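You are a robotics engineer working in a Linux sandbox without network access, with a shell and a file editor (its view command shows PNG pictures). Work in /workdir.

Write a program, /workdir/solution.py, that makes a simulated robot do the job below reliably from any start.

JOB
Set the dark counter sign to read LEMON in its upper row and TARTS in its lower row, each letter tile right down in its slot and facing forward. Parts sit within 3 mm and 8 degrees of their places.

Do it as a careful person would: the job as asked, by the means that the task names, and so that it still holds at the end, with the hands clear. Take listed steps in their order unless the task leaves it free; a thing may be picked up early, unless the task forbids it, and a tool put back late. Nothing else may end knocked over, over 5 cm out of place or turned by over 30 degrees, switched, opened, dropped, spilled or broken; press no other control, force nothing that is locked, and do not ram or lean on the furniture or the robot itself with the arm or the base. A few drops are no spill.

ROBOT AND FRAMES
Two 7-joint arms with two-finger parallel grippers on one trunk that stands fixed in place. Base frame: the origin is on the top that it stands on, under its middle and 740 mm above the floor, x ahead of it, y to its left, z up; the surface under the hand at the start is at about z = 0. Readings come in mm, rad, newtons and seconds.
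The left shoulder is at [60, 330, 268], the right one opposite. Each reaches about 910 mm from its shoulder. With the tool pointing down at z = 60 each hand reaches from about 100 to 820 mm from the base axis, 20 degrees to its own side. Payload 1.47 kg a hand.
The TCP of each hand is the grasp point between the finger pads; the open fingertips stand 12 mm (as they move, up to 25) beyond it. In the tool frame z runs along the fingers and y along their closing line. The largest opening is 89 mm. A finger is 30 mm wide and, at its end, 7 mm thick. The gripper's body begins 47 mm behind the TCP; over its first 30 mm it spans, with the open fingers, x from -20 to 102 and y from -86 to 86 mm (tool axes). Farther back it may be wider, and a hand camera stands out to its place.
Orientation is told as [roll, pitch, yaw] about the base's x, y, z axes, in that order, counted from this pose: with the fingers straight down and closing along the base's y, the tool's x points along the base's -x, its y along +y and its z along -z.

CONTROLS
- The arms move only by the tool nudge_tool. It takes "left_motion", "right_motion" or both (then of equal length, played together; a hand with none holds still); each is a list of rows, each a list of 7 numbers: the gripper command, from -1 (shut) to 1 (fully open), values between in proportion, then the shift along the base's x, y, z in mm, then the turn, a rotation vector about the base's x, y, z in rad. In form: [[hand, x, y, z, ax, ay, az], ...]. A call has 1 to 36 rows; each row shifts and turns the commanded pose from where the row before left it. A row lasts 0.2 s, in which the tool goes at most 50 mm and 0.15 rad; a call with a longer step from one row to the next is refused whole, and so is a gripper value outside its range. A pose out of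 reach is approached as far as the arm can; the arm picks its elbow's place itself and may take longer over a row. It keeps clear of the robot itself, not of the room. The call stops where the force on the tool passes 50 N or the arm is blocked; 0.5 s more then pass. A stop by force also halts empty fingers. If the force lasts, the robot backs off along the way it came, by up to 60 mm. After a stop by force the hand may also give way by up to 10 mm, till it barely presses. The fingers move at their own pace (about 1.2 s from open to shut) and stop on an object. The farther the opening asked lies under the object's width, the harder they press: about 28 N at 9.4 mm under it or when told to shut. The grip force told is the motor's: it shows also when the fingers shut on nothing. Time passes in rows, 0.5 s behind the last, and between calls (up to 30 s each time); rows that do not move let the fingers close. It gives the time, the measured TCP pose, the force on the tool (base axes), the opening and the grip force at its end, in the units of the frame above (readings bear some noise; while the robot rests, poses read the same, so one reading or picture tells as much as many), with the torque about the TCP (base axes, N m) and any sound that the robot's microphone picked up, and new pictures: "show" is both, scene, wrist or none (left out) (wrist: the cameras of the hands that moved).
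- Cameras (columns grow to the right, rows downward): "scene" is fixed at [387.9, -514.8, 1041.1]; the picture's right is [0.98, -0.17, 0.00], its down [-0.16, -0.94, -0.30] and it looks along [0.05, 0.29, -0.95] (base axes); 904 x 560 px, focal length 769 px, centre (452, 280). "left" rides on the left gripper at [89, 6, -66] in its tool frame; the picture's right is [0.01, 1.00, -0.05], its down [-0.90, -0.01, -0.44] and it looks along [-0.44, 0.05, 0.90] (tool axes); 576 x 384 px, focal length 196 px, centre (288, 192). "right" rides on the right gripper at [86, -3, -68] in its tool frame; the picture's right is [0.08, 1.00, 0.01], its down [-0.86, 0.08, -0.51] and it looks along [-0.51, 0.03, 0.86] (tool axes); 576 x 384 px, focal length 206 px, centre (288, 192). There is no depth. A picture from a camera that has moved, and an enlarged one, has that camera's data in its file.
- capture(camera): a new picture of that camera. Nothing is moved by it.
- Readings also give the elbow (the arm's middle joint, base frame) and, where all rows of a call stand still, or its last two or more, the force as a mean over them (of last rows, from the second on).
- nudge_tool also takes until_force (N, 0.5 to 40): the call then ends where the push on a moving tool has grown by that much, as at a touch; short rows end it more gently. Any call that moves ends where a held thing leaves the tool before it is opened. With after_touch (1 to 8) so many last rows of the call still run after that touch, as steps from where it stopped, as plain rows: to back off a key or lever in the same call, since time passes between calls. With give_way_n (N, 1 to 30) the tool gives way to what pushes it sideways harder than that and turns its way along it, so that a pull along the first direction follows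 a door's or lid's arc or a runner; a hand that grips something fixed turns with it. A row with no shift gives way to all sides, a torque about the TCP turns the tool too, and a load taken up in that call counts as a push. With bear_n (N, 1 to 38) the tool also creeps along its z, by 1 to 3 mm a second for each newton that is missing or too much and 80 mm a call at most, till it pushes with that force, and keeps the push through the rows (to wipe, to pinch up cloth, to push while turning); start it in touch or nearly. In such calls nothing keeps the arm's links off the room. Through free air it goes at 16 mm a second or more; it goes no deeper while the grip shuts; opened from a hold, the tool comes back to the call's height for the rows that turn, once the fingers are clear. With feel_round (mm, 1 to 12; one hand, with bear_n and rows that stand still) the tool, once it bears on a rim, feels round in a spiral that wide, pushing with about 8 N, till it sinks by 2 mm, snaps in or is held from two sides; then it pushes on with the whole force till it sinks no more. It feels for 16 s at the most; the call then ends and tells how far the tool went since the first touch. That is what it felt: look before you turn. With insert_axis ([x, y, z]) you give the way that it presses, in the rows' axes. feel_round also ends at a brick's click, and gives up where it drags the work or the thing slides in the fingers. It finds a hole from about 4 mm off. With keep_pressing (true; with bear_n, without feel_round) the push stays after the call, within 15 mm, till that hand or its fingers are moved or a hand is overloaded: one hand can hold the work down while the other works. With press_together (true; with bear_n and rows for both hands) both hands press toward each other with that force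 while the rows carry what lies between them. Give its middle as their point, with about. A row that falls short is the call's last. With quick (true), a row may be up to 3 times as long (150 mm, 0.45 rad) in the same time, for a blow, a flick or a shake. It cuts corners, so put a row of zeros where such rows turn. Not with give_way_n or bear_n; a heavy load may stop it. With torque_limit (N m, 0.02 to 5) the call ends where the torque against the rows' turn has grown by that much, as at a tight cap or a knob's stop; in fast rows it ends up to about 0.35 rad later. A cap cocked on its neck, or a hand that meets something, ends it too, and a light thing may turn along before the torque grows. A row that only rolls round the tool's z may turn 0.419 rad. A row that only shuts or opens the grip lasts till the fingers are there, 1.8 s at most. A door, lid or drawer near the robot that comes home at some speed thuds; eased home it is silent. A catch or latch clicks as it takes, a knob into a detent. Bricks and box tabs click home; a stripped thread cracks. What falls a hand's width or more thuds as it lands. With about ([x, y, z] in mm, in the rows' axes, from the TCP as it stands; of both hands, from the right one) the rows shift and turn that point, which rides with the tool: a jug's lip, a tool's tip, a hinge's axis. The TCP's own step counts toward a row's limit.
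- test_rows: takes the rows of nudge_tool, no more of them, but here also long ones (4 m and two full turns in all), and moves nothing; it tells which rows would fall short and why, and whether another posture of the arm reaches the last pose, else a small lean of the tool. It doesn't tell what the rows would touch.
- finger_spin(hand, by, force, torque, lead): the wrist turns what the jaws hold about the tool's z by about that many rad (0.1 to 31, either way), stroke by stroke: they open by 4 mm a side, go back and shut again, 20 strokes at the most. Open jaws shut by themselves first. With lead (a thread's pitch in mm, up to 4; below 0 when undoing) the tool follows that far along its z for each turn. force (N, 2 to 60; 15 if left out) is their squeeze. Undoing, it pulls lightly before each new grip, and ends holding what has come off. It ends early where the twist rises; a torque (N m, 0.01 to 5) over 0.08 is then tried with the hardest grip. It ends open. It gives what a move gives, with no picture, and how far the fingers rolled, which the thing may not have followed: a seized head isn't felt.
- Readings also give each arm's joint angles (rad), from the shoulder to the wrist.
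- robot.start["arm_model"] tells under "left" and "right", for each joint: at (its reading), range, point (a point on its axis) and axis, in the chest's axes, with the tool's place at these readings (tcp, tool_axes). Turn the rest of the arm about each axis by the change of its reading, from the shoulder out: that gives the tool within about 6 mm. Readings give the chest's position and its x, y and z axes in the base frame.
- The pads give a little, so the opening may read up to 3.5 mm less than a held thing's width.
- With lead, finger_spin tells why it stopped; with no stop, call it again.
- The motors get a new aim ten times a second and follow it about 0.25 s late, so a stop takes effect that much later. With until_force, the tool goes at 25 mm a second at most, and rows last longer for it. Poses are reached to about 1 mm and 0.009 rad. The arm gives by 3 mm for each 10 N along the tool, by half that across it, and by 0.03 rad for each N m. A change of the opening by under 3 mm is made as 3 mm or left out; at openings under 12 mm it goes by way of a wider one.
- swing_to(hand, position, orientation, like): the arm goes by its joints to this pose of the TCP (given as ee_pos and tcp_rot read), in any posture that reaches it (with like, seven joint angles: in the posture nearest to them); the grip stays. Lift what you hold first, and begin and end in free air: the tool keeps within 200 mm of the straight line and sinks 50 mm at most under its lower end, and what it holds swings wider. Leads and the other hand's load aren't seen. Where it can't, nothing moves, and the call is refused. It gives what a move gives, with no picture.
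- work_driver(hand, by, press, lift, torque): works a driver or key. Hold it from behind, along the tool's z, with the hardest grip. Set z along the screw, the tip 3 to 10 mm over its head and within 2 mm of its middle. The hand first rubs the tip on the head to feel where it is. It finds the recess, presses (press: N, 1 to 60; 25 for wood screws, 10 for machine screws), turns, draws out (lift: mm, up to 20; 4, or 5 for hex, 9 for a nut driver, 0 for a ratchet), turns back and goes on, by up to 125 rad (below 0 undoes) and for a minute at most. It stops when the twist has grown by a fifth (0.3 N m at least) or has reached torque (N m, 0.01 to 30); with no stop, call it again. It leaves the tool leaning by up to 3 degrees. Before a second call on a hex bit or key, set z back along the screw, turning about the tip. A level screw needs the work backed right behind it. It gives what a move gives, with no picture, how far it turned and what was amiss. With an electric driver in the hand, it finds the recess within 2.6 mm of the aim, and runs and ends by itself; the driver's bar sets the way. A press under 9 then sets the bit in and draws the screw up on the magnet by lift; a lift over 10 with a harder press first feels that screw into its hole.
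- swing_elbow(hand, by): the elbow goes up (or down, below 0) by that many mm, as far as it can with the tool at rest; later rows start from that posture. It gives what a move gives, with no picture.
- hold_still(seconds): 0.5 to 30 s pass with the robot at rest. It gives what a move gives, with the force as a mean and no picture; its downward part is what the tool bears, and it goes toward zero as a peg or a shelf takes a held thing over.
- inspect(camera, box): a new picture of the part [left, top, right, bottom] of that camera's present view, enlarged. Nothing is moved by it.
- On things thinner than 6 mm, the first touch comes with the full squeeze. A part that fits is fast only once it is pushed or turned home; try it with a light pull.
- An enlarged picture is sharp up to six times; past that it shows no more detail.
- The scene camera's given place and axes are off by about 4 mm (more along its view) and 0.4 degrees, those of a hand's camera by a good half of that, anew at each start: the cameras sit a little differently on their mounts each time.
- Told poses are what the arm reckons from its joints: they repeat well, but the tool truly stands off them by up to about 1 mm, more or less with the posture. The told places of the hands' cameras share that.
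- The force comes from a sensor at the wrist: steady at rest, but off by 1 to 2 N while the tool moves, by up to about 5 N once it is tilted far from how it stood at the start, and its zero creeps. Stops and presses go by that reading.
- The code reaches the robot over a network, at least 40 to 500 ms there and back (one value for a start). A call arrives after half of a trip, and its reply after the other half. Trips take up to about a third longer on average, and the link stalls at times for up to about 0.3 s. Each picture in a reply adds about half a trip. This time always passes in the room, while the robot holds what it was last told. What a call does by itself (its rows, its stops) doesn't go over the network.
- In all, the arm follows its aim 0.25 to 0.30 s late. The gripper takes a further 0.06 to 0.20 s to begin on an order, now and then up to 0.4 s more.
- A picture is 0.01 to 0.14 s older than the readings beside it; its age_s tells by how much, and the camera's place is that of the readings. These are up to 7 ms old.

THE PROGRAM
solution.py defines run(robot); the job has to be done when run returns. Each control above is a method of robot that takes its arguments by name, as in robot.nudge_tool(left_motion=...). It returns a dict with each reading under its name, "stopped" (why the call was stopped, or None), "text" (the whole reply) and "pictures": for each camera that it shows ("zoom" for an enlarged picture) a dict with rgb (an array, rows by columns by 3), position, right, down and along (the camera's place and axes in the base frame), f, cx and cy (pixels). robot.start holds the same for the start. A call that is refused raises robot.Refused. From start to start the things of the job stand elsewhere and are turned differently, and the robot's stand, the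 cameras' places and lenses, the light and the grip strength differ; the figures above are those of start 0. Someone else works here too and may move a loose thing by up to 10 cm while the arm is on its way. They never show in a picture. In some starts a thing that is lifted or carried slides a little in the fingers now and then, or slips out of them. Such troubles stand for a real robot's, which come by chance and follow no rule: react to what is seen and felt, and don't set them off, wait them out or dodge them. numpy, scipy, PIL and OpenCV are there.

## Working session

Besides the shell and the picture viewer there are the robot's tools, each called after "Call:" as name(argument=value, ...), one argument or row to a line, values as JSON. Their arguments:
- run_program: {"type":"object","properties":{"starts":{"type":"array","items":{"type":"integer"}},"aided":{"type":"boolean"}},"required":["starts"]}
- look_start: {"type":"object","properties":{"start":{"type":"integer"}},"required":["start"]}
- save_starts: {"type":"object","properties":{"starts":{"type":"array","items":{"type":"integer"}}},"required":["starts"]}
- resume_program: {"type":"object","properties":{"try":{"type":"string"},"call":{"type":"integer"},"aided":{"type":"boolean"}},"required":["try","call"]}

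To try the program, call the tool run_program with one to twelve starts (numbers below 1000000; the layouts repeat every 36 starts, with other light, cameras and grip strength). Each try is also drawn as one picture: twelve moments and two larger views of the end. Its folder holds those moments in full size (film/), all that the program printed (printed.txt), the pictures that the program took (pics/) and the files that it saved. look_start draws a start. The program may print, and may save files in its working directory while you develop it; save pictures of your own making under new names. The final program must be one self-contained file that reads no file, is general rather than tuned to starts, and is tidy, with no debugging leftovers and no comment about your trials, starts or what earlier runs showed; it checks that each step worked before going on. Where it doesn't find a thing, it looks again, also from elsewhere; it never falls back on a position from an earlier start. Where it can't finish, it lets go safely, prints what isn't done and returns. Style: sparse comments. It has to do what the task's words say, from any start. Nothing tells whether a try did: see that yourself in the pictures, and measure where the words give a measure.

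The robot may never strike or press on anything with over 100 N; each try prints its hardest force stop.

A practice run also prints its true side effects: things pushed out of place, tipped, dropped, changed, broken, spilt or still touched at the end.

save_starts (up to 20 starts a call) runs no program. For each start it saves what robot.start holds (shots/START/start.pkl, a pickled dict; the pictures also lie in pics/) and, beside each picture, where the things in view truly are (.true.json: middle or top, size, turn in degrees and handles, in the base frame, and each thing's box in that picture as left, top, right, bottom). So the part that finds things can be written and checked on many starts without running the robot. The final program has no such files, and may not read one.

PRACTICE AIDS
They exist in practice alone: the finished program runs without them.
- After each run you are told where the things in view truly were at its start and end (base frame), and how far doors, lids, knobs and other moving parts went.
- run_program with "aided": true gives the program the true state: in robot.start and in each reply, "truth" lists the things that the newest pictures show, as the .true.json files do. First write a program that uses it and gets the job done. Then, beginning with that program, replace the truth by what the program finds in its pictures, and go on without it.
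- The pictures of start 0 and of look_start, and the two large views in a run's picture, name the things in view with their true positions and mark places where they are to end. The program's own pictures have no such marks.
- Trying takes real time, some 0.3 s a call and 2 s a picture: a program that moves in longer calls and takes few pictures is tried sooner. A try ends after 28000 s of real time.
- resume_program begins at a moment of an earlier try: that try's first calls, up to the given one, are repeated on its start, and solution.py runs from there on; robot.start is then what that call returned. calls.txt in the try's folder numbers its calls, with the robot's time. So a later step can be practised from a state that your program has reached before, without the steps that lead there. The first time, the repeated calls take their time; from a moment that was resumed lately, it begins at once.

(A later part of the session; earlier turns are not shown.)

```bash
cd /workdir && cat src/d_fit.py src/e_things.py
```

```text
# ---------------------------------------------------------------- shapes and their fit to pictures

# Proportions of the set at scale 1; the scale itself is measured on the sign.
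TILE_HALF = np.array([18.0, 7.0, 22.0])
TANG_HALF = np.array([13.0, 4.5, 6.0])
TILE_FOOT = TILE_HALF[2] + 2 * TANG_HALF[2]
TILE_SPANS = 2 * (TILE_HALF + TANG_HALF * Z)
TILE_ROUNDING, TANG_ROUNDING = 1.0, 1.5
SLOT_PITCH, SLOT_DEPTH = 46.0, 11.5
SLOT_HALF = np.array([13.5, 5.0])
SLOT_CHAMFER = 0.8
RACK_HALF_DEPTH, RACK_END, RACK_STEP, RACK_FEET = 48.0, 6.0, 10.2, 1.0
ROW_PLACES = ((29.0, 54.0), (-25.0, 24.0))
FINGER_STEPS = np.array([(16.0, 2.6, 6.9, 3.2, 12.0), (7.9, 9.9, 13.9, 12.1, 20.0)])


def edge(a, b, normal_1, normal_2, rounding=0.0, piece=6.0, trim=1.5):
    """Short pieces of an edge: rows of (middle, half extent, both face normals, rounding)."""
    a, b = np.asarray(a, float), np.asarray(b, float)
    a, b = a + trim * unit(b - a), b - trim * unit(b - a)
    count = max(1, round(norm(b - a) / piece))
    return [np.r_[a + (b - a) * (k + 0.5) / count, (b - a) / count / 2, normal_1, normal_2, rounding]
            for k in range(count)]


def box_edges(centre, half, rounding):
    rows = []
    for i, j, k in ((0, 1, 2), (1, 2, 0), (2, 0, 1)):
        for s, t in grid((-1, 1), (-1, 1)):
            n1, n2, along = s * np.eye(3)[j], t * np.eye(3)[k], np.eye(3)[i] * half
            middle = centre + (n1 + n2) * half
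            rows += edge(middle - along, middle + along, n1, n2, rounding, piece=4.0)
    return rows


def tile_edges():
    tang = np.array(box_edges((0, 0, TANG_HALF[2] - TILE_FOOT), TANG_HALF, 0.0))
    tang[tang[:, 2] < 0.1 - TILE_FOOT, 12] = TANG_ROUNDING
    return np.vstack([box_edges(np.zeros(3), TILE_HALF, TILE_ROUNDING), tang[tang[:, 2] < -TILE_HALF[2] - 1]])


def rack_edges(columns):
    end = X * (columns * SLOT_PITCH / 2 + RACK_END)
    (_, high), (_, low) = ROW_PLACES
    profile = np.array([(0, -RACK_HALF_DEPTH, RACK_FEET), (0, -RACK_HALF_DEPTH, low), (0, RACK_STEP, low),
                        (0, RACK_STEP, high), (0, RACK_HALF_DEPTH, high), (0, RACK_HALF_DEPTH, RACK_FEET)])
    faces = (-Y, Z, -Y, Z, Y, -Z)
    rows = []
    for k, point in enumerate(profile):
        if k != 2:
            rows += edge(point - end, point + end, faces[k - 1], faces[k], piece=9.0)
        for side in (-1, 1):
            rows += edge(point + side * end, profile[(k + 1) % 6] + side * end, side * X, faces[k])
    for (y, z), column in itertools.product(ROW_PLACES, range(columns)):
        mouth = np.array([(column - (columns - 1) / 2) * SLOT_PITCH, y, z - SLOT_CHAMFER])
        for out, along in ((X, Y), (-X, Y), (Y, X), (-Y, X)):
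            half = np.r_[SLOT_HALF, 0]
            rows += edge(mouth + (out - along) * half, mouth + (out + along) * half, unit(Z - out), -out, piece=8.0)
    return np.array(rows)


def finger_edges(width):
    rows = []
    for side, (x, inner, outer, back, length) in itertools.product((-1, 1), FINGER_STEPS):
        corner = np.array([x, side * (width / 2 + outer), tip_reach(width) - back])
        rows += edge(corner, corner + side * (inner - outer) * Y, X, Z, piece=0.8, trim=0.7)
        rows += edge(corner, corner - length * Z, X, side * Y, piece=2.5, trim=1.5)
    return np.array(rows)


class Outline:
    """The edges of one thing that one picture should show, and where they are found in it."""

    def __init__(self, view, thing, others=(), behind_robot=True):
        self.view, self.thing = view, thing
        edges = thing.edges
        to_eye = unit(apply(inverse(thing.pose), [view.eye]) / thing.scale - edges[:, :3])
        facing = np.sort([np.sum(to_eye * edges[:, 6:9], 1), np.sum(to_eye * edges[:, 9:12], 1)], axis=0)
        outward = edges[:, 6:9] + edges[:, 9:12]
        grazed = unit(np.cross(to_eye, edges[:, 3:6]))
        grazed *= np.sign(np.sum(grazed * outward, 1))[:, None]
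        rim = facing[0] < 0
        points = edges[:, :3] + edges[:, 12:] * (np.where(rim[:, None], grazed, unit(outward)) - outward)
        shown = (facing[1] > 0.05) & (rim | (facing[0] > 0.07))
        for end in (-1, 1):
            ends = self._placed(edges[:, :3] + end * edges[:, 3:6] + 2.5 * to_eye + 0.1 * outward)
            shown &= view.within(view.project(ends), 3) & ~hidden(view.eye, ends, thing.solids())
            shown &= ~hidden(view.eye, ends, others, 0.7)
            if behind_robot:
                shown &= ~view.behind_robot(ends)
        self.points, self.extents, self.rim = points[shown], edges[shown, 3:6], rim[shown]
        self.zoom = view.f / np.maximum((self._placed(self.points) - view.eye) @ view.pose[:3, 2], 20)
        self.found = self.normals = self.weights = None

    def _placed(self, points):
        return apply(self.thing.pose, points * self.thing.scale)

    def pixels(self):
        return self.view.project(self._placed(self.points))

    def profiles(self, reach, steps):
        """Edge strength across each piece, at offsets (pixels) of up to reach mm."""
        middle = self.pixels()
        along = self.view.project(self._placed(self.points + self.extents)) - middle
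        self.normals = unit(along[:, ::-1] * (-1, 1))
        spacing = np.maximum(reach * self.zoom, 3.0) / steps
        offsets = spacing[:, None] * np.arange(-steps - 1, steps + 2)
        spots = (middle[:, None, None] + offsets[:, :, None, None] * self.normals[:, None, None]
                 + np.linspace(-1, 1, 7)[:, None] * along[:, None, None])
        colours = sample(self.view.contrasts, spots).mean(2)
        return offsets[:, 1:-1], norm(colours[:, 2:] - colours[:, :-2]) / np.minimum(2 * spacing, 2.5)[:, None]

    def search(self, reach):
        offsets, strength = self.profiles(reach, int(np.clip(2 * reach * self.zoom.max(), 8, 40)))
        before, at, after = strength[:, :-2], strength[:, 1:-1], strength[:, 2:]
        nearness = np.exp(-1.5 * np.square(offsets[:, 1:-1] / offsets[:, -1:]))
        merit = ((at >= before) & (at > after)) * np.sqrt(at) * nearness
        rows, best = np.arange(len(at)), merit.argmax(1)
        before, at, after = before[rows, best], at[rows, best], after[rows, best]
        between = np.clip((after - before) / np.maximum(4 * at - 2 * before - 2 * after, 1e-6), -1, 1)
        offset = offsets[rows, best + 1] + between * (offsets[:, 1] - offsets[:, 0])
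        self.found = self.pixels() + offset[:, None] * self.normals
        self.weights = ramp(at, 0.012, 0.05) * (merit.max(1) > 0)

    def misses(self):
        """Distances in mm between the edges and their finds."""
        return np.sum((self.pixels() - self.found) * self.normals, 1) / self.zoom

    def spread(self):
        return np.hypot(np.where(self.rim, 0.12, 0.25), 0.35 / self.zoom)

    def hits(self):
        """Which edges are found in their place."""
        return (self.weights > 0.1) & (np.abs(self.misses()) < 0.2 + 2.5 * self.spread())


class Unknown:
    """Some values to be fitted: how far off each may be, and how a change of them is made."""

    def __init__(self, doubts, change, so_far=0.0):
        self.doubts, self.change = np.array(doubts, float), change
        self.total = np.zeros(len(self.doubts)) + so_far


def freedom(thing, doubts, axes=np.eye(3)):
    """Lets a thing shift along and turn about the axes: six doubts, zero where it cannot."""
    free = np.flatnonzero(doubts)

    def change(values):
        step = np.zeros(6)
        step[free] = values
        thing.pose = frame(thing.pose[:3, 3] + axes @ step[:3], turn(axes @ step[3:]) @ thing.pose[:3, :3])

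    return Unknown(np.array(doubts)[free], change)


def resizing(things, doubt):
    def change(values):
        for thing in things:
            thing.scale += values[0]

    return Unknown([doubt], change)


def mounting(camera):
    def change(values):
        camera.error = camera.error + values

    return Unknown((2.5, 2.5, 4.5, 0.004, 0.004, 0.004), change, camera.error)


def wobble(view):
    """The arm's own error at the place where one picture was taken."""
    def change(values):
        view.error = view.error + values

    return Unknown((0.5, 0.5, 0.5, 5e-4, 5e-4, 5e-4), change, view.error)


SLIDING = (10, 10, 0, 0, 0, 0.3)


def fit(make_outlines, unknowns, reaches=(3.0, 2.0, 1.2, 0.8)):
    """Moves the unknowns until the edges lie on those in the pictures; gives the last outlines."""
    doubts = np.concatenate([u.doubts for u in unknowns])
    outlines = []
    for reach in reaches:
        outlines = [o for o in make_outlines() if len(o.points) >= 4]
        if not outlines:
            break
        for outline in outlines:
            outline.search(reach)
        spread = np.concatenate([o.spread() for o in outlines])
        found = np.concatenate([o.weights for o in outlines])
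        misses = np.concatenate([o.misses() for o in outlines])
        columns = []
        for unknown in unknowns:
            for step in np.diag(unknown.doubts * 1e-3):
                unknown.change(step)
                columns.append((np.concatenate([o.misses() for o in outlines]) - misses) * 1e3)
                unknown.change(-step)
        J, total = np.array(columns).T, np.concatenate([u.total for u in unknowns]) / doubts
        step = np.zeros(len(doubts))
        for tolerance in np.geomspace(reach, reach / 8, 6):
            weights = found / spread ** 2 / (1 + np.square((misses + J @ step) / np.hypot(tolerance, 1.5 * spread))) ** 2
            step = -np.linalg.solve((J.T * weights) @ J + np.eye(len(step)), (J.T * weights) @ misses + total)
        parts = np.split(step * doubts, np.cumsum([len(u.doubts) for u in unknowns]))
        for unknown, part in zip(unknowns, parts):
            unknown.change(part)
            unknown.total += part
    return outlines


def tally(outlines):
    """The share of the edges that were found in their place, and how many were in sight."""
    count = sum(len(o.points) for o in outlines)
    return sum(o.hits().sum() for o in outlines) / max(count, 1), count


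def best_shift(outline, motions, reach):
    """Of the trial motions (frames, applied in the base frame), the one that lays most edges on the picture's."""
    offsets, strength = outline.profiles(reach, 60)
    strength = ndimage.gaussian_filter1d(np.minimum(strength, 0.08), 2.0, axis=1)
    moved = outline.view.project(apply(motions @ outline.thing.pose, outline.points * outline.thing.scale))
    across = np.sum((moved - outline.pixels()) * outline.normals, -1)
    column = np.rint(60 + 60 * across / offsets[:, -1]).astype(int)
    hits = strength[np.arange(len(strength)), np.clip(column, 0, 120)] * ((column >= 0) & (column <= 120))
    return motions[np.argmax(hits.sum(1))]


class Fingers:
    """The fingers as one picture saw them: they tie its camera to the tool."""
    scale = 1.0

    def __init__(self, view, width):
        self.view, self.pose, self.edges = view, view.tool, finger_edges(width)

    def solids(self):
        return []

    def align_camera(self):
        axes, steps = self.view.pose[:3, :3], np.linspace(-9, 9, 37)
        motion = best_shift(Outline(self.view, self, behind_robot=False), frame(grid(steps, steps, [0]) @ axes.T), 14)
        self.view.camera.error[:3] -= motion[:3, 3] @ axes


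# ---------------------------------------------------------------- the things on the counter

FLIP = frame(axes=turn(np.pi * Z))
# Turn and height of a tile's middle as it stands, lies on a face, lies on a side and stands on its head.
RESTS = ((np.eye(3), TILE_FOOT), (turn(-np.pi / 2 * X), TILE_HALF[1]), (turn(np.pi / 2 * Y), TILE_HALF[0]),
         (turn(np.pi * Y), TILE_HALF[2]))


def probes(points, counter=0.0, pale=0.0, wood=0.0, dark=0.0):
    """Points of a thing, with what each material seen there says for it."""
    return np.c_[points, np.tile([counter, pale, wood, dark], (len(points), 1)) / len(points)]


def ring(x, y, z):
    return np.vstack([grid(np.linspace(-x, x, 12), (-y, y), [z]), grid((-x, x), np.linspace(-y, y, 10), [z])])


class Tile:
    """Frame: the middle of the pale body, x to the reader's right, y to the back, z up from the tang."""
    edges = tile_edges()

    def __init__(self, pose, scale, seat=None):
        self.pose, self.scale, self.seat = pose, scale, seat
        self.letter, self.back_known = None, False
        self.views, self.looks = [], 0
        self.tries, self.relays, self.attempts, self.proud = [], 0, 0, False

    def solids(self):
        half, tang = TILE_HALF * self.scale, TANG_HALF * self.scale
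        return [box(self.pose, -half, half), box(self.pose @ frame(-Z * (half[2] + tang[2])), -tang, tang)]

    def bounds(self, margin):
        half = TILE_HALF * self.scale + margin
        return corners(box(self.pose, -half - 2 * TANG_HALF[2] * Z, half))

    def lies_level(self):
        return np.abs(self.pose[2, :3]).max() > 0.9999

    def freedom(self):
        return freedom(self, SLIDING if self.lies_level() else (5, 5, 5, 0.2, 0.2, 0.2))

    def face(self, side, across, up, standoff=0.0):
        """Points on the front (side -1) or the back (side 1), row by row as a reader sees them."""
        spots = grid(up, across)
        points = np.c_[-side * spots[:, 1], np.full(len(spots), side * (TILE_HALF[1] + standoff)), spots[:, 0]]
        return apply(self.pose, self.scale * points)

    def span(self, way):
        return self.scale * TILE_SPANS[np.abs(way @ self.pose[:3, :3]).argmax()]

    def reseat(self):
        place = self.seat.pose
        self.pose = place if place[:3, 0] @ self.pose[:3, 0] > 0 else place @ FLIP

    def in_sign(self):
        return bool(self.seat) and self.seat.rack.columns == len(WORDS[0])

    def placed(self, pose):
        return Tile(pose, self.scale)

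    def offset(self, pose):
        """How far a corner would move at most if the tile went to that pose."""
        return norm(self.placed(pose).bounds(0) - self.bounds(0)).max()

    def same_place(self, pose):
        turned = min(angle_between(self.pose, pose), angle_between(self.pose @ FLIP, pose))
        return norm(self.pose[:3, 3] - pose[:3, 3]) < 4 and turned < 0.2


class Rack:
    """The sign or a letter block. Frame: the middle of its foot, x to the reader's right, y to the back."""

    def __init__(self, scale, columns):
        self.pose, self.scale, self.columns = frame(), scale, columns
        self.edges = rack_edges(columns)
        self.end = columns * SLOT_PITCH / 2 + RACK_END

    def solids(self):
        (_, high), (_, low) = ROW_PLACES
        return [box(self.pose, *self.scale * np.array([(-self.end, front, 0), (self.end, RACK_HALF_DEPTH, top)]))
                for front, top in ((-RACK_HALF_DEPTH, low), (RACK_STEP, high))]

    def bounds(self, margin):
        return np.vstack([corners((T, half + margin, 0)) for T, half, _ in self.solids()])

    def seats(self):
        return [Seat(self, row, column) for row in range(2) for column in range(self.columns)]

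    def variants(self, rough):
        return [(rough, self.scale), (rough @ FLIP, self.scale)]

    def probes(self):
        across = np.linspace(8 - self.end, self.end - 8, 12)
        tops = np.vstack([grid(across, (-41, -8, 4), [23]), grid(across, (16, 41), [53])])
        colour = dict(dark=1, wood=-0.3) if self.columns == len(WORDS[0]) else dict(wood=1, dark=-0.1)
        return np.vstack([probes(tops, counter=-1, pale=0.3, **colour),
                          probes(ring(self.end + 12, RACK_HALF_DEPTH + 9, 11), counter=0.4)])


class Seat(namedtuple("Seat", "rack row column")):
    @property
    def pose(self):
        """Of a tile that sits right down in this slot and faces forward."""
        y, z = ROW_PLACES[self.row]
        x = (self.column - (self.rack.columns - 1) / 2) * SLOT_PITCH
        return self.rack.pose @ frame(self.rack.scale * np.array([x, y, z + TILE_FOOT - SLOT_DEPTH]))


class Card:
    """The printed card: a board with two dark bars that leans back over a flat foot."""
    BOARD = frame((0, -74, 0), turn(-np.pi / 6 * X))
    PRINT = ((150, 0, 213), (128, 12, 43), (128, 99, 115))

    def __init__(self):
        self.pose, self.scale, rows = frame(), 1.0, []
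        front = -self.BOARD[:3, 1]
        for x, low, high in self.PRINT:
            points = apply(self.BOARD, [(-x, 0, low), (x, 0, low), (x, 0, high), (-x, 0, high)])
            rows += [e for k in range(4) for e in edge(points[k - 1], points[k], front, front, piece=15)]
        foot = np.array([(-150, -74, 1), (-150, 74, 1), (150, 74, 1), (150, -74, 1)])
        self.edges = np.array(rows + [e for a, b in zip(foot, foot[1:]) for e in edge(a, b, Z, Z, piece=15)])

    def solids(self):
        board = self.pose @ frame(self.scale * self.BOARD[:3, 3], self.BOARD[:3, :3])
        parts = ((board, (-150, 0, 0), (150, 4, 216)), (self.pose, (-150, -74, -5), (150, 74, 1)),
                 (board, (-105, 0, 0), (105, 125, 205)))
        return [box(T, *self.scale * np.array([low, high])) for T, low, high in parts]

    def variants(self, rough):
        return [(rough @ frame(x * X), scale) for x, scale in grid((-16, 0, 16), (0.94, 1.0, 1.06))]

    def probes(self):
        across = np.linspace(-112, 112, 9)
        bars, paper = (apply(self.BOARD, grid(across, [0], heights)) for heights in ((20, 36, 107), (55, 90, 130, 180)))
        return np.vstack([probes(bars, counter=-0.3, wood=0.5, dark=0.5), probes(paper, counter=-0.5, pale=0.5),
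                          probes(grid(np.linspace(-130, 130, 9), (-60, 0, 60), [1]), counter=-1),
                          probes(ring(170, 90, 11), counter=0.4)])


# The tiles' typeface: 32 rows of 24 one-millimetre bits. The last four keep look-alikes from passing.
GLYPHS = {
    "L": "01e00003f00003f00003f00003f00003f00003f00003f00003f00003f00003f00003f00003f00003f00003f00003f000"
         "03f00003f00003f00003f00003f00003f00003f00003f00003f00003f00003ffc003ffc003ffc003ffc003ffc0007800",
    "E": "01ff8003ffc003ffc003ffc003ffc003ffc003f00003f00003f00003f00003f00003f00003f80003ffc003ffc003ffc0"
         "03ffc003ffc003f00003f00003f00003f00003f00003f00003f00003f80003ffc003ffc003ffe003ffc003ffc0007ac0",
    "M": "600000ff83ffff83ffffc3ffffc3ffffc3ffffc3ffffc3ffffc7ffffc7ffffc7ffffe7fffbe7fffbe7bff9e7bff9e79f"
         "f9ef9ff9efbff9ffbff9ff3ff8ff3ff8ff3ff8ff3ff8ff3ff8ff3ff8ff3ff8fe3ff87e3ff87e3ff87e3ff87e3f000002",
    "O": "00000000ff0001ff8003ffc007ffe007ffe007e7e007e7e007e7e00fe7e00fe7e00fe7e00fe7e00fe7e00fe7e00fe7e0"
         "0fe7e00fe7e00fe7e00fe7e007e7e007e7e007c7e007e7e007e7e007e7e007ffe007ffe003ffc001ff8000ff00000000",
    "N": "0300000fe3f00fe3f00fe3f00fe3f00ff3f00ff3f00ff3f00ff3f00ff3f00ffbf00ffff00ffff00ffff00ffff00ffff0"
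         "0fffe00ffff00fffe00fffe00fdfe00fcfe00fcff00fcff00fcfe00fcfe00fc7f00fc7e00fc7e00fc7f00fc7e0038180",
    "T": "00000007ffe007ffe007ffe007ffe007ffe000ff00007e00007e00007e00007e00007e00007e00007e00007e00007e00"
         "007e00007e00007e00007e00007e00007e00007e00007e00007e00007e00007e00007e00007e00007e00007e00000c00",
    "A": "00850001ff8001ff8003ffc003ffc003ffc003ffc003ffc003ffc003efc003e7c003e7c003e7c003e7e007e7e007e7e0"
         "07e7e007e7e007e7e007e7e007e7e007e7e007ffe007ffe00ffff00ffff00fe7f00fc3f00fc3f00fc3f00fc3f0038000",
    "R": "07fc0007ff800fffc00fffe00fffe00fffe00fe7e00fe7f00fe3f00fe3f00fe7f00fe7e00fffe00fffe00fffc00fff80"
         "0fffc00fefe00fe7e00fe7e00fe7e00fe7e00fe7e00fe7e00fe7e00fe7e00fe7e00fe7e00fe7e00fe7e007e7e003c040",
    "S": "00000000ff0001ff8003ffc007ffc007ffe007e7e007c7e007e7e007e00007f00007f80003fc0003fe0001ff0000ff80"
         "007fc0003fc0001fe0000fe007c7e007e7e007e7e007e7e007e7e007e7e007ffe007ffe003ffc001ff8000ff00000000",
    "C": "00000000ff0001ff8003ffc007ffe007ffe007e7e007e7e007c7e007c7e007c7e007e7e007e3e007e00007e00007e000"
         "07e00007e00007e3e007e7e007e7e007e7e007e7e007e7e007e7e007e7e007ffe007ffe003ffc001ffc000ff00000000",
    "H": "07c1a00fc7f00fc7f00fc7f00fc7f00fc7f00fc7f00fc7f00fc7f00fc7f00fc7f00fe7f00ffff00ffff00ffff00ffff0"
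         "0ffff00fe7f00fc7f00fc7f00fc7f00fc7f00fc7f00fc7f00fc7f00fc7f00fc7f00fc7f00fc7f00fc7f00fc3f0000000",
    "P": "00fc0007ff8007ffc007ffc007ffe00fffe007efe00fe7e00fe7e00fe7f007e7e007e7e007e7e007efe007ffe007ffe0"
         "07ffc007ff8007ff0007e00007e00007e00007e00007e00007e00007e00007e00007e00007e00007e00007c00007c000",
    "U": "00000007c3e00fc3e00fc3e007c3e007c3e007c3e007c3e007c3e007c3e007c3e007c3e007c3e007c3e007c3e007c3e0"
         "07c3e007c3e007c3e007c3e007c3e007c3e007c3e007c3e007e7e007e7e007ffe007ffe003ffc001ff8000ff00001800",
}


def face_ink(view, tile, side):
    """How dark each square millimetre of the tile's face is against the rest of it."""
    points = tile.face(side, np.arange(-13.75, 14, 0.5), np.arange(17.75, -18, -0.5))
    light = np.exp(sample(view.colours[..., 2], view.project(points))).reshape(36, 2, 28, 2).mean((1, 3))
    return 1 - light / np.percentile(light, 85, axis=1, keepdims=True)


def read_face(view, tile, side):
    """The letter on this face, "" if it is blank, or None if that is unclear."""
    ink = face_ink(view, tile, side)
    if np.mean(ink[4:-4, 6:-6] > 0.25) < 0.02:
        return ""
    return letter_of(ink)


def letter_of(ink):
    ink = np.pad(cv2.GaussianBlur(ink.astype(np.float32), (0, 0), 0.5), 2)
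    misfits = []
    for letter, bits in GLYPHS.items():
        glyph = np.unpackbits(np.frombuffer(bytes.fromhex(bits), np.uint8)).reshape(32, 24).astype(np.float32)
        likeness = max(cv2.matchTemplate(ink, ndimage.gaussian_filter(glyph, blur, mode="constant"),
                                         cv2.TM_CCOEFF_NORMED).max() for blur in (0.7, 1.2))
        misfits.append((1 - likeness, letter))
    (best, letter), (second, _) = sorted(misfits)[:2]
    DEBUG.append((best, second))
    return letter if best < 0.15 and second > 1.6 * best else None


class Section:
    """What a picture says of the plane between the fingers, in which a held tile can shift and turn.

    Points of that plane are complex numbers x + iz in the tool's frame.
    """
    STEP, REACH = 0.3, 56.0

    def __init__(self, view, tool, tile, solids):
        self.tile, self.middle = tile, self.flat(tile.pose[:3, 3])
        eye, half = apply(inverse(tool), [view.eye])[0], tile.span(Y) / 2
        self.eye = self.flat(eye)
        self.ahead, self.down = self.middle - self.eye, np.exp(1j * np.angle(self.flat(-tool[2, :3])))
        steps = np.arange(-self.REACH, self.REACH, self.STEP)
        spots = self.eye + self.ahead * np.exp((steps[::5, None] + 1j * steps) / abs(self.ahead))
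        points = apply(tool, np.stack([spots.real, 0 * spots.real, spots.imag], -1))

        def seen(image, *ys):
            return sample(image, view.project(np.array([points + y * tool[:3, 1] for y in ys]))).mean(0)

        strips = np.outer((-1, 1), np.linspace(0.3, 4.5, 7) if half < 10 else np.linspace(half - 4, half - 1.3, 7))
        colours = ndimage.gaussian_filter1d([seen(view.contrasts, *ys) for ys in strips], 1.0, axis=2, order=1)
        sharp = norm(colours - ndimage.median_filter(colours, (1, 1, 13, 1))).min(0)
        self.creases, self.rims = self.crests(norm(colours).min(0), 0.002, 0.05), self.crests(sharp, 0.006, 0.06)
        self.marks = ndimage.maximum_filter1d(ramp(sharp, 0.008, 0.04), 7)
        self.marks += seen(view.materials[..., COUNTER], *strips[:, 3])
        ys = np.arange(-1.35, 1.4, 0.15)
        slopes = [np.array([seen(view.contrasts, s * half + y) for y in ys]) for s in (-1, 1)]
        slopes = np.array([ndimage.uniform_filter1d(norm(c[2:] - c[:-2]), 5) for c in slopes])
        self.flanks = ((slopes / (slopes.max(1, keepdims=True) + 0.005)) ** 2).mean(0)[4:-4].max(0)
        covered = hidden(view.eye, points, [s for s in solids if distance_to([s], tool[:3, 3]) < 100], 1.0)
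        self.flanks[covered | (spots.real < 18) & (spots.imag < tip_reach(2 * half) + 2)] = 0.6
        self.rims[covered], self.creases[covered], self.marks[covered] = 0.8, 0.5, 0

    @staticmethod
    def crests(slopes, faint, strong):
        top = ndimage.maximum_filter1d(slopes, 7)
        return np.sqrt(ramp(top, faint, strong)) * slopes / (top + 1e-6)

    @staticmethod
    def flat(point):
        return point[..., 0] + 1j * point[..., 2]

    def at(self, image, points):
        place = (np.log((points - self.eye) / self.ahead) * abs(self.ahead) + self.REACH * (1 + 1j)) / self.STEP
        return sample(image.astype(np.float32), np.stack([place.imag, place.real / 5], -1))

    def rate(self, shifts, angles):
        """How well the tile's three corners in sight, and the two sides between them, show after these slides."""
        arms = self.flat((self.tile.pose[:3, :3] * (TILE_HALF - 0.15 * TILE_ROUNDING) * self.tile.scale).T)
        arms = np.exp(1j * angles)[:, None] * arms[np.abs(arms) > 2]
        middle = (self.middle + shifts)[:, None]
        arms = arms * np.sign(((self.eye - middle) / arms).real)
        near = middle + arms.sum(1, keepdims=True)
        ends = near - 2 * arms * (((self.eye - near) / arms[:, ::-1]).real > 0)
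        lengths = abs(self.ahead) * np.abs(np.angle((ends - self.eye) / (near - self.eye))) + 1e-6
        inset = np.minimum(2.5 / lengths, 0.5)
        sides = near[..., None] + (ends - near)[..., None] * np.linspace(inset, 1 - inset, 16, axis=-1)
        crease = np.where(lengths.min(1) > 3, self.at(self.creases, near[:, 0]), 0.6)
        flanks = np.average(self.at(self.flanks, sides).mean(2), axis=1, weights=lengths)
        marks = np.sum(self.at(self.marks, sides).max(2) * (inset < 0.5), 1)
        return self.at(self.rims, ends).sum(1) + 0.7 * crease + 2 * flanks - 0.8 * marks

    def find_held(self):
        """The best rating and the tile's pose that has it; small and downward slides are the likelier."""
        across, along, angles = grid(np.arange(-22, 22.1, 0.55), np.arange(-22, 22.1, 2.2), np.arange(-0.6, 0.61, 0.04)).T
        shifts, random = (along + 1j * across) * self.ahead / abs(self.ahead), np.random.default_rng(0)
        for size in (0.6, 0.3, 0.15, 0):
            ratings = self.rate(shifts, angles)
            sizes = np.abs(shifts) ** 2 - 0.7 * np.maximum((shifts / self.down).real, 0) ** 2 + (40 * angles) ** 2
            best = np.argsort(0.14 * np.log1p(sizes) - ratings)[:60]
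            steps = size * random.normal(size=(3, 50, 60)) * (np.arange(50) > 0)[:, None]
            shifts, angles = (shifts[best] + steps[0] + 1j * steps[1]).ravel(), (angles[best] + steps[2] / 30).ravel()
        pose = self.tile.pose
        return ratings[best[0]], frame(pose[:3, 3] + shifts[0].real * X + shifts[0].imag * Z, turn(-angles[0] * Y) @ pose[:3, :3])

    def find_seated(self):
        """The best rating of a tile whose tang is in a slot, with its height and its lean there."""
        aside, heights, angles = grid((-0.4, 0, 0.4), np.arange(-1.5, 13, 0.25), np.arange(-0.2, 0.201, 0.01)).T
        ratings = self.rate(-self.down * (heights + 1j * (aside + 24 * angles)), angles)
        best = np.argmax(ratings - 0.05 * np.log1p(heights ** 2 + (30 * angles) ** 2))
        return ratings[best], heights[best], angles[best]
```

```bash
cd /workdir && cat src/f_rig.py
```

```text
# ---------------------------------------------------------------- moving the arms

TRAVEL_FLOOR, CEILING, ARM_GAP = 120.0, 850.0, 45.0
SWING_LEAN = -0.8  # with the upper arm farther back, a swing may end in another posture
JOINT_SWEEP = np.array([600.0, 650, 500, 550, 300, 280, 120])
STIFFNESS = 2.0  # N per mm by which the arm gives
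NO_BALLS = np.zeros((0, 4))
REST_SHAPES = ((-0.75, 2.15), (-0.45, 2.1), (-0.1, 1.75), (-0.2, 1.2), (-0.75, 1.85), (-0.5, 1.55))
REST_POSTURES = np.array([(heading, pitch, 0, elbow, 0, np.pi - pitch - elbow, 0)
                          for heading in np.arange(-2.8, 2.81, 0.2) for pitch, elbow in REST_SHAPES])


def other(hand):
    return HANDS[1 - HANDS.index(hand)]


def joint_distance(a, b):
    return norm((a - b) * JOINT_SWEEP)


def joint_line(a, b):
    return np.linspace(a, b, 2 + int(joint_distance(a, b) / 18))


def along_path(path):
    return np.vstack([joint_line(a, b) for a, b in zip(path, path[1:])])


def ball_gaps(a, a_radii, b, b_radii):
    """Least gap between two batches of balls."""
    squares = np.sum(a * a, -1)[..., None] + np.sum(b * b, -1)[..., None, :] - 2 * a @ np.swapaxes(b, -1, -2)
    return (np.sqrt(np.maximum(squares, 0)) - a_radii[:, None] - b_radii).min((-1, -2))


class Rig:
    """The robot with its readings, its cameras and collision-free motion."""

    def __init__(self, robot, scene):
        self.robot, self.scene, self.now = robot, scene, robot.start
        self.random = np.random.default_rng(0)
        self.arms = {h: Arm(robot.start["arm_model"][h], robot.start["chest position"]) for h in HANDS}
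        self.aim = {h: self.tool(h) for h in HANDS}
        self.grip = {h: FULL_OPEN for h in HANDS}
        self.held = dict.fromkeys(HANDS)  # tiles, posed in the tool's frame
        self.cameras = {name: Camera(name, p, self.aim.get(name)) for name, p in robot.start["pictures"].items()}
        self.palm = {h: palm_balls(self.cameras[h].mount[:3, 3]) for h in HANDS}
        self.body = scene.body = trunk_solids() + self.arms["left"].base + self.arms["right"].base
        self.pillars = [box(frame(arm.shoulder), (-50, -50, -250), (50, 50, 50), 50) for arm in self.arms.values()]

    def joints(self, hand):
        return np.array(self.now[f"{hand}_joint angles"], float)

    def tool(self, hand):
        axes = Rotation.from_euler("xyz", self.now[f"{hand}_tcp_rot"]).as_matrix() @ TOOL_DOWN
        return frame(self.now[f"{hand}_ee_pos"], axes)

    def width(self, hand):
        return float(np.clip(self.now[f"{hand}_width"], 0, FULL_OPEN))

    def carried(self, hand):
        """The held tile as it hangs in the room."""
        return self.held[hand].placed(self.tool(hand) @ self.held[hand].pose)

    def rough_balls(self, hand, q=None):
        tile = self.held[hand]
        load = np.c_[apply(tile.pose, [0 * Z, -26 * Z]), (29, 16)] if tile else NO_BALLS
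        on_tool = np.vstack([self.palm[hand], rough_finger_balls(self.width(hand)), load])
        return self.arms[hand].balls(self.joints(hand) if q is None else q, on_tool)

    def view(self, name, picture):
        solids, balls = self.body, []
        for hand in HANDS:
            solids = solids + hand_solids(self.tool(hand), self.width(hand))
            solids += self.carried(hand).solids() if self.held[hand] else []
            centres, radii = self.arms[hand].balls(self.joints(hand), NO_BALLS if hand == name else self.palm[hand])
            balls.append(np.c_[centres[0], radii])
        return View(self.cameras[name], picture, solids, np.vstack(balls), self.scene)

    def photo(self, name):
        return self.view(name, self.robot.capture(camera=name)["pictures"][name])

    def close_up(self, hand, points):
        """An enlarged picture of the part of the hand camera's view that holds the points."""
        camera = self.cameras[hand]
        local = apply(inverse(self.tool(hand) @ camera.mount @ camera.correction()), points)
        pixels = np.clip(camera.centre + camera.f * local[:, :2] / np.maximum(local[:, 2:], 1), 0, camera.size)
        half = camera.size / 2 * np.clip(np.max((np.ptp(pixels, axis=0) + 4) / camera.size), 1 / 6, 1)
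        middle = np.clip((pixels.min(0) + pixels.max(0)) / 2, half, camera.size - half)
        part = [int(round(v)) for v in (*(middle - half), *(middle + half))]
        return self.view(hand, self.robot.inspect(camera=hand, box=part)["pictures"]["zoom"])

    def _robot_room(self, centres, radii, margin):
        """Room left to the wall, the trunk, both arms' bases and the arm's own upper links."""
        link = np.r_[LINK_BALLS[:, 0], np.full(len(radii) - len(LINK_BALLS), 7)]
        wall = self.scene.counter.from_wall(centres) - radii - np.where(link <= 2, 8, 22)
        moving, outer, inner = link >= 3, link >= 5, link <= 2
        body = np.minimum(distance_to(self.body, centres[:, moving]), distance_to(self.pillars, centres[:, moving]) - 23)
        own = ball_gaps(centres[:, outer], radii[outer], centres[:, inner], radii[inner]) - 10
        hand_balls, forearm = link == 7, (link == 3) | (link == 4)
        folded = ball_gaps(centres[:, hand_balls], radii[hand_balls], centres[:, forearm], radii[forearm])
        return np.minimum(wall[:, 2:].min(1), np.min([(body - radii[moving]).min(1), own, folded], 0) - margin)

    def travel_room(self, hand, q):
        """Room to spare, in mm, for passing through these postures above all the low things."""
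        centres, radii = self.rough_balls(hand, q)
        floor = np.minimum(centres[..., 2] - TRAVEL_FLOOR, CEILING - centres[..., 2]) - radii
        things = distance_to(self.scene.tall_solids(), centres[:, 8:]) - radii[8:] - 18
        lean = 200 * (np.atleast_2d(q)[:, 1] - SWING_LEAN)
        room = np.min([floor.min(1), things.min(1), lean, self._robot_room(centres, radii, 16)], 0)
        return np.minimum(room, self.scene.counter.inset(centres[:, -1]) - 60) if self.held[hand] else room

    def work_room(self, hand, q, solids):
        """Room to spare for the links and the palm during slow work near the things."""
        centres, radii = self.arms[hand].balls(q, self.palm[hand])
        gaps = np.minimum(distance_to(solids, centres[:, 8:]), centres[:, 8:, 2] - self.scene.level) - radii[8:]
        return np.minimum(gaps.min(1) - 5, self._robot_room(centres, radii, 6))

    def padded_balls(self, hand, q=None):
        """The arm's balls with its share of the gap that the arms keep; the shoulder stays put and needs less."""
        centres, radii = self.rough_balls(hand, q)
        return centres, radii + np.interp(np.arange(len(radii)), (1, 8), (0, ARM_GAP / 2))

    def arm_gap(self, hand, q):
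        return ball_gaps(*self.padded_balls(hand, q), *self.padded_balls(other(hand)))

    def plan_path(self, hand, goal, past_arm):
        """Postures on a free way to the goal, or None; near its ends the way may be as tight as they are."""
        arm, start = self.arms[hand], self.joints(hand)

        def room(q):
            return np.minimum(self.travel_room(hand, q), self.arm_gap(hand, q) if past_arm else np.inf)

        def free_part(a, b):
            q = joint_line(a, b)
            eased = np.min([lack * ramp(joint_distance(q, end), 200, 60) for end, lack in zip(ends, lacks)], 0)
            return np.cumprod(room(q) >= eased).mean()

        ends = np.array([start, goal])
        lacks = np.minimum(room(ends), 0) - 2
        if lacks[1] < -20:
            return None
        if free_part(start, goal) == 1:
            return [start, goal]
        trees = [[[start]], [[goal]]]
        for attempt in range(900):
            grown = attempt % 2
            if attempt < 6:
                raised = shifted(arm.pose(ends[grown]), Z * 60 * (1 + attempt // 2))
                wish = arm.follow(raised, ends[grown])[0][0]
            elif attempt % 6 < 2:
                wish = np.r_[self.random.choice(REST_POSTURES)[:6], ends[grown][6]]
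            else:
                spread = min(0.25 + attempt / 200, 1.2)
                wish = start + self.random.random(7) * (goal - start) + self.random.normal(0, spread, 7)
            wish = np.clip(wish, arm.limits[:, 0] + 0.1, arm.limits[:, 1] - 0.1)
            branch = min(trees[grown], key=lambda b: joint_distance(b[-1], wish))
            step = (wish - branch[-1]) * min(1, 400 / max(joint_distance(branch[-1], wish), 1))
            part = free_part(branch[-1], branch[-1] + step)
            if part < 0.25:
                continue
            trees[grown].append(branch + [branch[-1] + step * (part - 0.1)])
            facing = min(trees[1 - grown], key=lambda b: joint_distance(b[-1], trees[grown][-1][-1]))
            if free_part(trees[grown][-1][-1], facing[-1]) == 1:
                path = trees[grown][-1] + facing[::-1]
                return self._shortened(path[::-1] if grown else path, free_part)
        return None

    @staticmethod
    def _shortened(path, free_part):
        short, at = [path[0]], 0
        while at < len(path) - 1:
            at = next(k for k in range(len(path) - 1, at, -1) if k == at + 1 or free_part(path[at], path[k]) == 1)
            short.append(path[at])
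        return short

    def _swing(self, hand, a, b):
        """Goes from a to b by the joints, in parts that stay near the straight line and that the arm accepts."""
        track = self.arms[hand].pose(np.linspace(a, b, 9))
        places = track[:, :3, 3]
        direct = (norm(places - np.linspace(places[0], places[-1], 9)).max() < 130
                  and places[:, 2].min() > places[[0, -1], 2].min() - 25)
        if direct:
            angles = Rotation.from_matrix(track[-1, :3, :3] @ TOOL_DOWN).as_euler("xyz")
            try:
                self.now = self.robot.swing_to(hand=hand, position=places[-1].tolist(), orientation=angles.tolist(),
                                               like=b.tolist())
            except self.robot.Refused as refusal:
                if joint_distance(a, b) < 60:
                    raise Trouble(f"a swing was refused: {refusal}") from None
                direct = False
        if not direct:
            self._run_path(hand, [a, (a + b) / 2, b])
            return
        self.aim[hand] = self.tool(hand) if self.now["stopped"] else track[-1]
        if self.now["stopped"]:
            raise Surprise(f"a swing ended early: {self.now['stopped']}")
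        if norm(self.rough_balls(hand)[0] - self.rough_balls(hand, b)[0]).max() > 60:
            raise Trouble("the arm took another posture")

    def _run_path(self, hand, path):
        for a, b in zip(path, path[1:]):
            if joint_distance(a, b) > 3:
                self._swing(hand, a, b)

    def go(self, hand, goal, then=(), alone=False):
        """Travels to a posture; the other arm first makes way for that and for the postures to follow."""
        then, idle = np.vstack([goal, *then]), other(hand)
        for _ in range(2):
            path = self.plan_path(hand, goal, alone)
            if path is None:
                raise Trouble("no free way for the arm")
            if not (alone or self.make_way(idle, np.vstack([along_path(path)[1::2], then]))):
                path = self.make_way(idle, then) and self.plan_path(hand, goal, True)
            if path:
                return self._run_path(hand, path)
            self.make_way(hand, REST_POSTURES[::len(REST_SHAPES)])
        raise Trouble("the other arm cannot make way")

    def make_way(self, hand, needed):
        """Parks this arm clear of the other arm's needed postures; whether it is clear of them."""
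        if self.arm_gap(other(hand), needed).min() >= 0:
            return True
        now, wanted = self.joints(hand), self.padded_balls(other(hand), needed)
        rests = REST_POSTURES + np.clip(now[6], -2.5, 2.5) * np.eye(7)[6]
        rests = np.vstack([rests, rests + self.random.uniform(-1, 1, rests.shape) * (0.1, 0.1, 1.2, 0.3, 0.5, 0.4, 0.5)])
        rests = rests[np.minimum(self.travel_room(hand, rests), self.arm_gap(hand, rests)) > 0]
        gaps = np.array([ball_gaps(*self.padded_balls(hand, q), *wanted).min() for q in rests])
        inward = -rests[:, 0] * np.sign(self.arms[hand].shoulder[1])
        cost = (0.3 * joint_distance(rests, now) - 2 * np.minimum(gaps, 135) + 600 * ramp(inward, -1.0, 2.0)
                + 200 * (rests[:, 2] != 0))
        cost[gaps <= 0] = np.inf
        for _ in range(min(3, np.sum(gaps > 0))):
            rest = rests[cost.argmin()]
            if path := self.plan_path(hand, rest, True):
                self._run_path(hand, path)
                return True
            cost += 900 * ramp(np.abs(rests[:, 0] - rest[0]), 1.5, 0.3)
        return False

    def rows(self, hand, poses, step):
        rows, at = [], self.aim[hand]
        for T in poses:
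            shift, spin = T[:3, 3] - at[:3, 3], turn_of(T[:3, :3] @ at[:3, :3].T)
            count = 1 + int(max(norm(shift) / step, norm(spin) / min(0.12, step / 60)))
            rows += [[float(v) for v in (2 * self.grip[hand] / FULL_OPEN - 1, *shift / count, *spin / count)]] * count
            at = T
        return rows

    def line(self, hand, *poses, step=16.0, **options):
        """Moves straight through the poses; gives the reason if it was stopped."""
        rows = self.rows(hand, poses, step)
        for first in range(0, len(rows), 36):
            self.now = self.robot.nudge_tool(**{f"{hand}_motion": rows[first:first + 36]}, **options)
            if self.now["stopped"]:
                self.aim[hand] = self.tool(hand)
                return self.now["stopped"]
        self.aim[hand] = poses[-1]
        return "the arm fell short" if norm(self.tool(hand)[:3, 3] - poses[-1][:3, 3]) > 8 else None

    def move(self, hand, *poses, **options):
        if stopped := self.line(hand, *poses, **options):
            raise Surprise(f"a move ended early: {stopped}")

    def creep(self, hand, *poses):
        self.move(hand, *poses, step=5.0, until_force=7.0)

    def load(self, hand):
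        return float(self.now[f"{hand}_contact_force"][2])

    def feel_down(self, hand, force):
        """Feels round for the hole under the held thing; whether it was felt to enter."""
        free = self.load(hand)
        self.now = self.robot.nudge_tool(**{f"{hand}_motion": self.rows(hand, [self.aim[hand]] * 3, 1)},
                                         bear_n=force, feel_round=2.5, insert_axis=[0, 0, -1])
        self.aim[hand] = shifted(self.tool(hand), (free - self.load(hand)) / STIFFNESS * Z)
        return "sank" in (self.now["stopped"] or "")

    def bear(self, hand, place, force):
        """Presses down in small steps, steering for the place, until the tool is there or meets that force."""
        for _ in range(20):
            way = place - self.tool(hand)[:3, 3]
            last = way[2] > 0 or self.load(hand) > force
            shift = np.r_[np.clip(0.8 * way[:2], -2, 2), 0 if last else -2.4]
            self.line(hand, shifted(self.aim[hand], shift), step=1.3)
            DEBUG.append(("bear", (self.tool(hand)[:3, 3] - place).round(1), self.now[f"{hand}_contact_force"]))
            if last or self.now["stopped"]:
                break

    def is_caught(self, hand, free):
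        """Lifts a little; whether more than the tile's weight hangs on the hand."""
        height = self.tool(hand)[2, 3]
        for _ in range(5):
            self.line(hand, shifted(self.aim[hand], 4 * Z), step=2.1)
            if self.load(hand) < free - 2.8:
                return True
            if self.tool(hand)[2, 3] > height + 3:
                break
        return False

    def back_off(self, hand, pose):
        """Goes to a pose just out of touch, where the arm is at its aim again."""
        self.line(hand, pose, step=4.0)
        self.aim[hand] = self.tool(hand)

    def set_grip(self, hand, width):
        if abs(width - self.grip[hand]) > 1:
            self.grip[hand] = float(width)
            self.line(hand, self.aim[hand])

    def travel_cost(self, hand, q):
        travel = np.abs(q - self.joints(hand))
        upright, flipped = np.abs(q[:, 1]) < 0.07, ramp(q[:, 5], 0.4, 0) + ramp(np.abs(q[:, 4]), 1.3, 2.3)
        return travel.max(1) + 0.3 * travel.sum(1) + 3.0 * (self.arm_gap(hand, q) < 0) + 2.0 * upright + 8.0 * flipped

    def stations(self, hand, tools):
        """Free postures for the tool poses: (pose index, joints, cost of getting there)."""
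        index, q = self.arms[hand].postures(tools, (0.0, self.random.uniform(-0.7, 0.7)))
        if len(q):
            free = (self.travel_room(hand, q) > 3) & (self.arms[hand].slack(q) > 0.12)
            index, q = index[free], q[free]
        if not len(q):
            return index, q, np.zeros(0)
        return index, q, self.travel_cost(hand, q)

    def tools_at(self, hand, eyes, lean):
        """Tool poses that put the camera at the eyes, pointing down within lean and turned at random."""
        count = len(eyes)
        tilt = np.c_[self.random.uniform(-lean, lean, (count, 2)), np.zeros(count)]
        axes = turn(tilt) @ turn(np.outer(self.random.uniform(-np.pi, np.pi, count), Z)) @ TOOL_DOWN
        return frame(eyes - axes @ self.cameras[hand].mount[:3, 3], axes)

    def in_sight(self, hand, tools, points):
        """For each tool pose and point, whether it is in the picture and not behind the fingers."""
        camera = self.cameras[hand]
        local = apply(inverse(tools @ camera.mount), points)
        pixels = camera.f * local[..., :2] / np.maximum(local[..., 2:], 1)
        fingers = hand_solids(frame(), self.width(hand))
        return (np.all(np.abs(pixels) < camera.size / 2 - 8, -1)
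                & ~hidden(camera.mount[:3, 3], apply(inverse(tools), points), fingers, 5))

    def seek_view(self, hands, eyes, points, gain):
        """Takes a camera to an eye with a high gain(eyes, which points they see); gives that hand and that gain."""
        scene = self.scene
        eyes = eyes[(scene.counter.from_wall(eyes) > 50) & (distance_to(self.body + scene.tall_solids(), eyes) > 70)]
        shoulders = [box(frame(arm.shoulder), (-65, -65, -60), (65, 65, 55), 65) for arm in self.arms.values()]
        clear = ~hidden(eyes[:, None], points, self.body + shoulders + scene.solids())
        promise = gain(eyes, clear)
        for attempt in range(4):
            options = []
            for hand in hands:
                chance = promise ** (4 - attempt) * ramp(norm(eyes - self.arms[hand].shoulder), 900, 700)
                if chance.sum() > 0:
                    pick = self.random.choice(len(eyes), 600, p=chance / chance.sum())
                    tools = self.tools_at(hand, eyes[pick], 0.35 + 0.15 * attempt)
                    gains = gain(eyes[pick], clear[pick] & self.in_sight(hand, tools, points))
                    top = np.argsort(-gains)[:250]
                    index, q, cost = self.stations(hand, tools[top])
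                    options += [(g / (1 + 0.1 * c), g, hand, p) for g, c, p in zip(gains[top][index], cost, q) if g > 0]
            for _, gained, hand, q in sorted(options, key=lambda o: -o[0])[:2]:
                try:
                    self.go(hand, q)
                    return hand, gained
                except Surprise:
                    raise
                except Trouble as trouble:
                    DEBUG.append(("viewpoint", trouble))
        return None, 0.0

    def eyes_over(self, points, spread, low, high, count=1200):
        eyes = points[self.random.integers(len(points), size=count)] + self.random.uniform(-spread, spread, (count, 3))
        return np.c_[eyes[:, :2], self.random.uniform(low, high, count)]

    def trace(self, hand, q, tools):
        """Joints (n, steps, 7) of straight moves through the tool poses (n, steps), and whether they can be made."""
        arm, passed, possible = self.arms[hand], [], True
        for k in range(tools.shape[1]):
            before, (q, reached) = q, arm.follow(tools[:, k], q, rounds=12)
            possible = possible & reached & (arm.slack(q) > 0.05) & (np.abs(q - before).max(-1) < 0.6)
            passed.append(q)
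        return np.stack(passed, 1), possible

    def rise(self, hand, height):
        """Brings all of the hand above the height: straight up if the arm can, else by a swing."""
        centres, radii = self.rough_balls(hand)
        lack = height - np.min(centres[0, len(LINK_BALLS):, 2] - radii[len(LINK_BALLS):])
        if lack <= 0:
            return
        tools = shifted(self.aim[hand], np.outer(np.linspace(0, lack, 6), Z))
        q, possible = self.trace(hand, self.joints(hand), tools[None])
        room = self.travel_room(hand, q[0])
        if possible[0] and room.min() > min(room[0], 0) - 5 and not self.line(hand, tools[-1], step=30):
            return
        eyes = self.eyes_over(tools[:, :3, 3], 250, height + 130, height + 160, 200)
        _, q, cost = self.stations(hand, self.tools_at(hand, eyes, 0.2))
        if len(q):
            self.go(hand, q[cost.argmin()])
```

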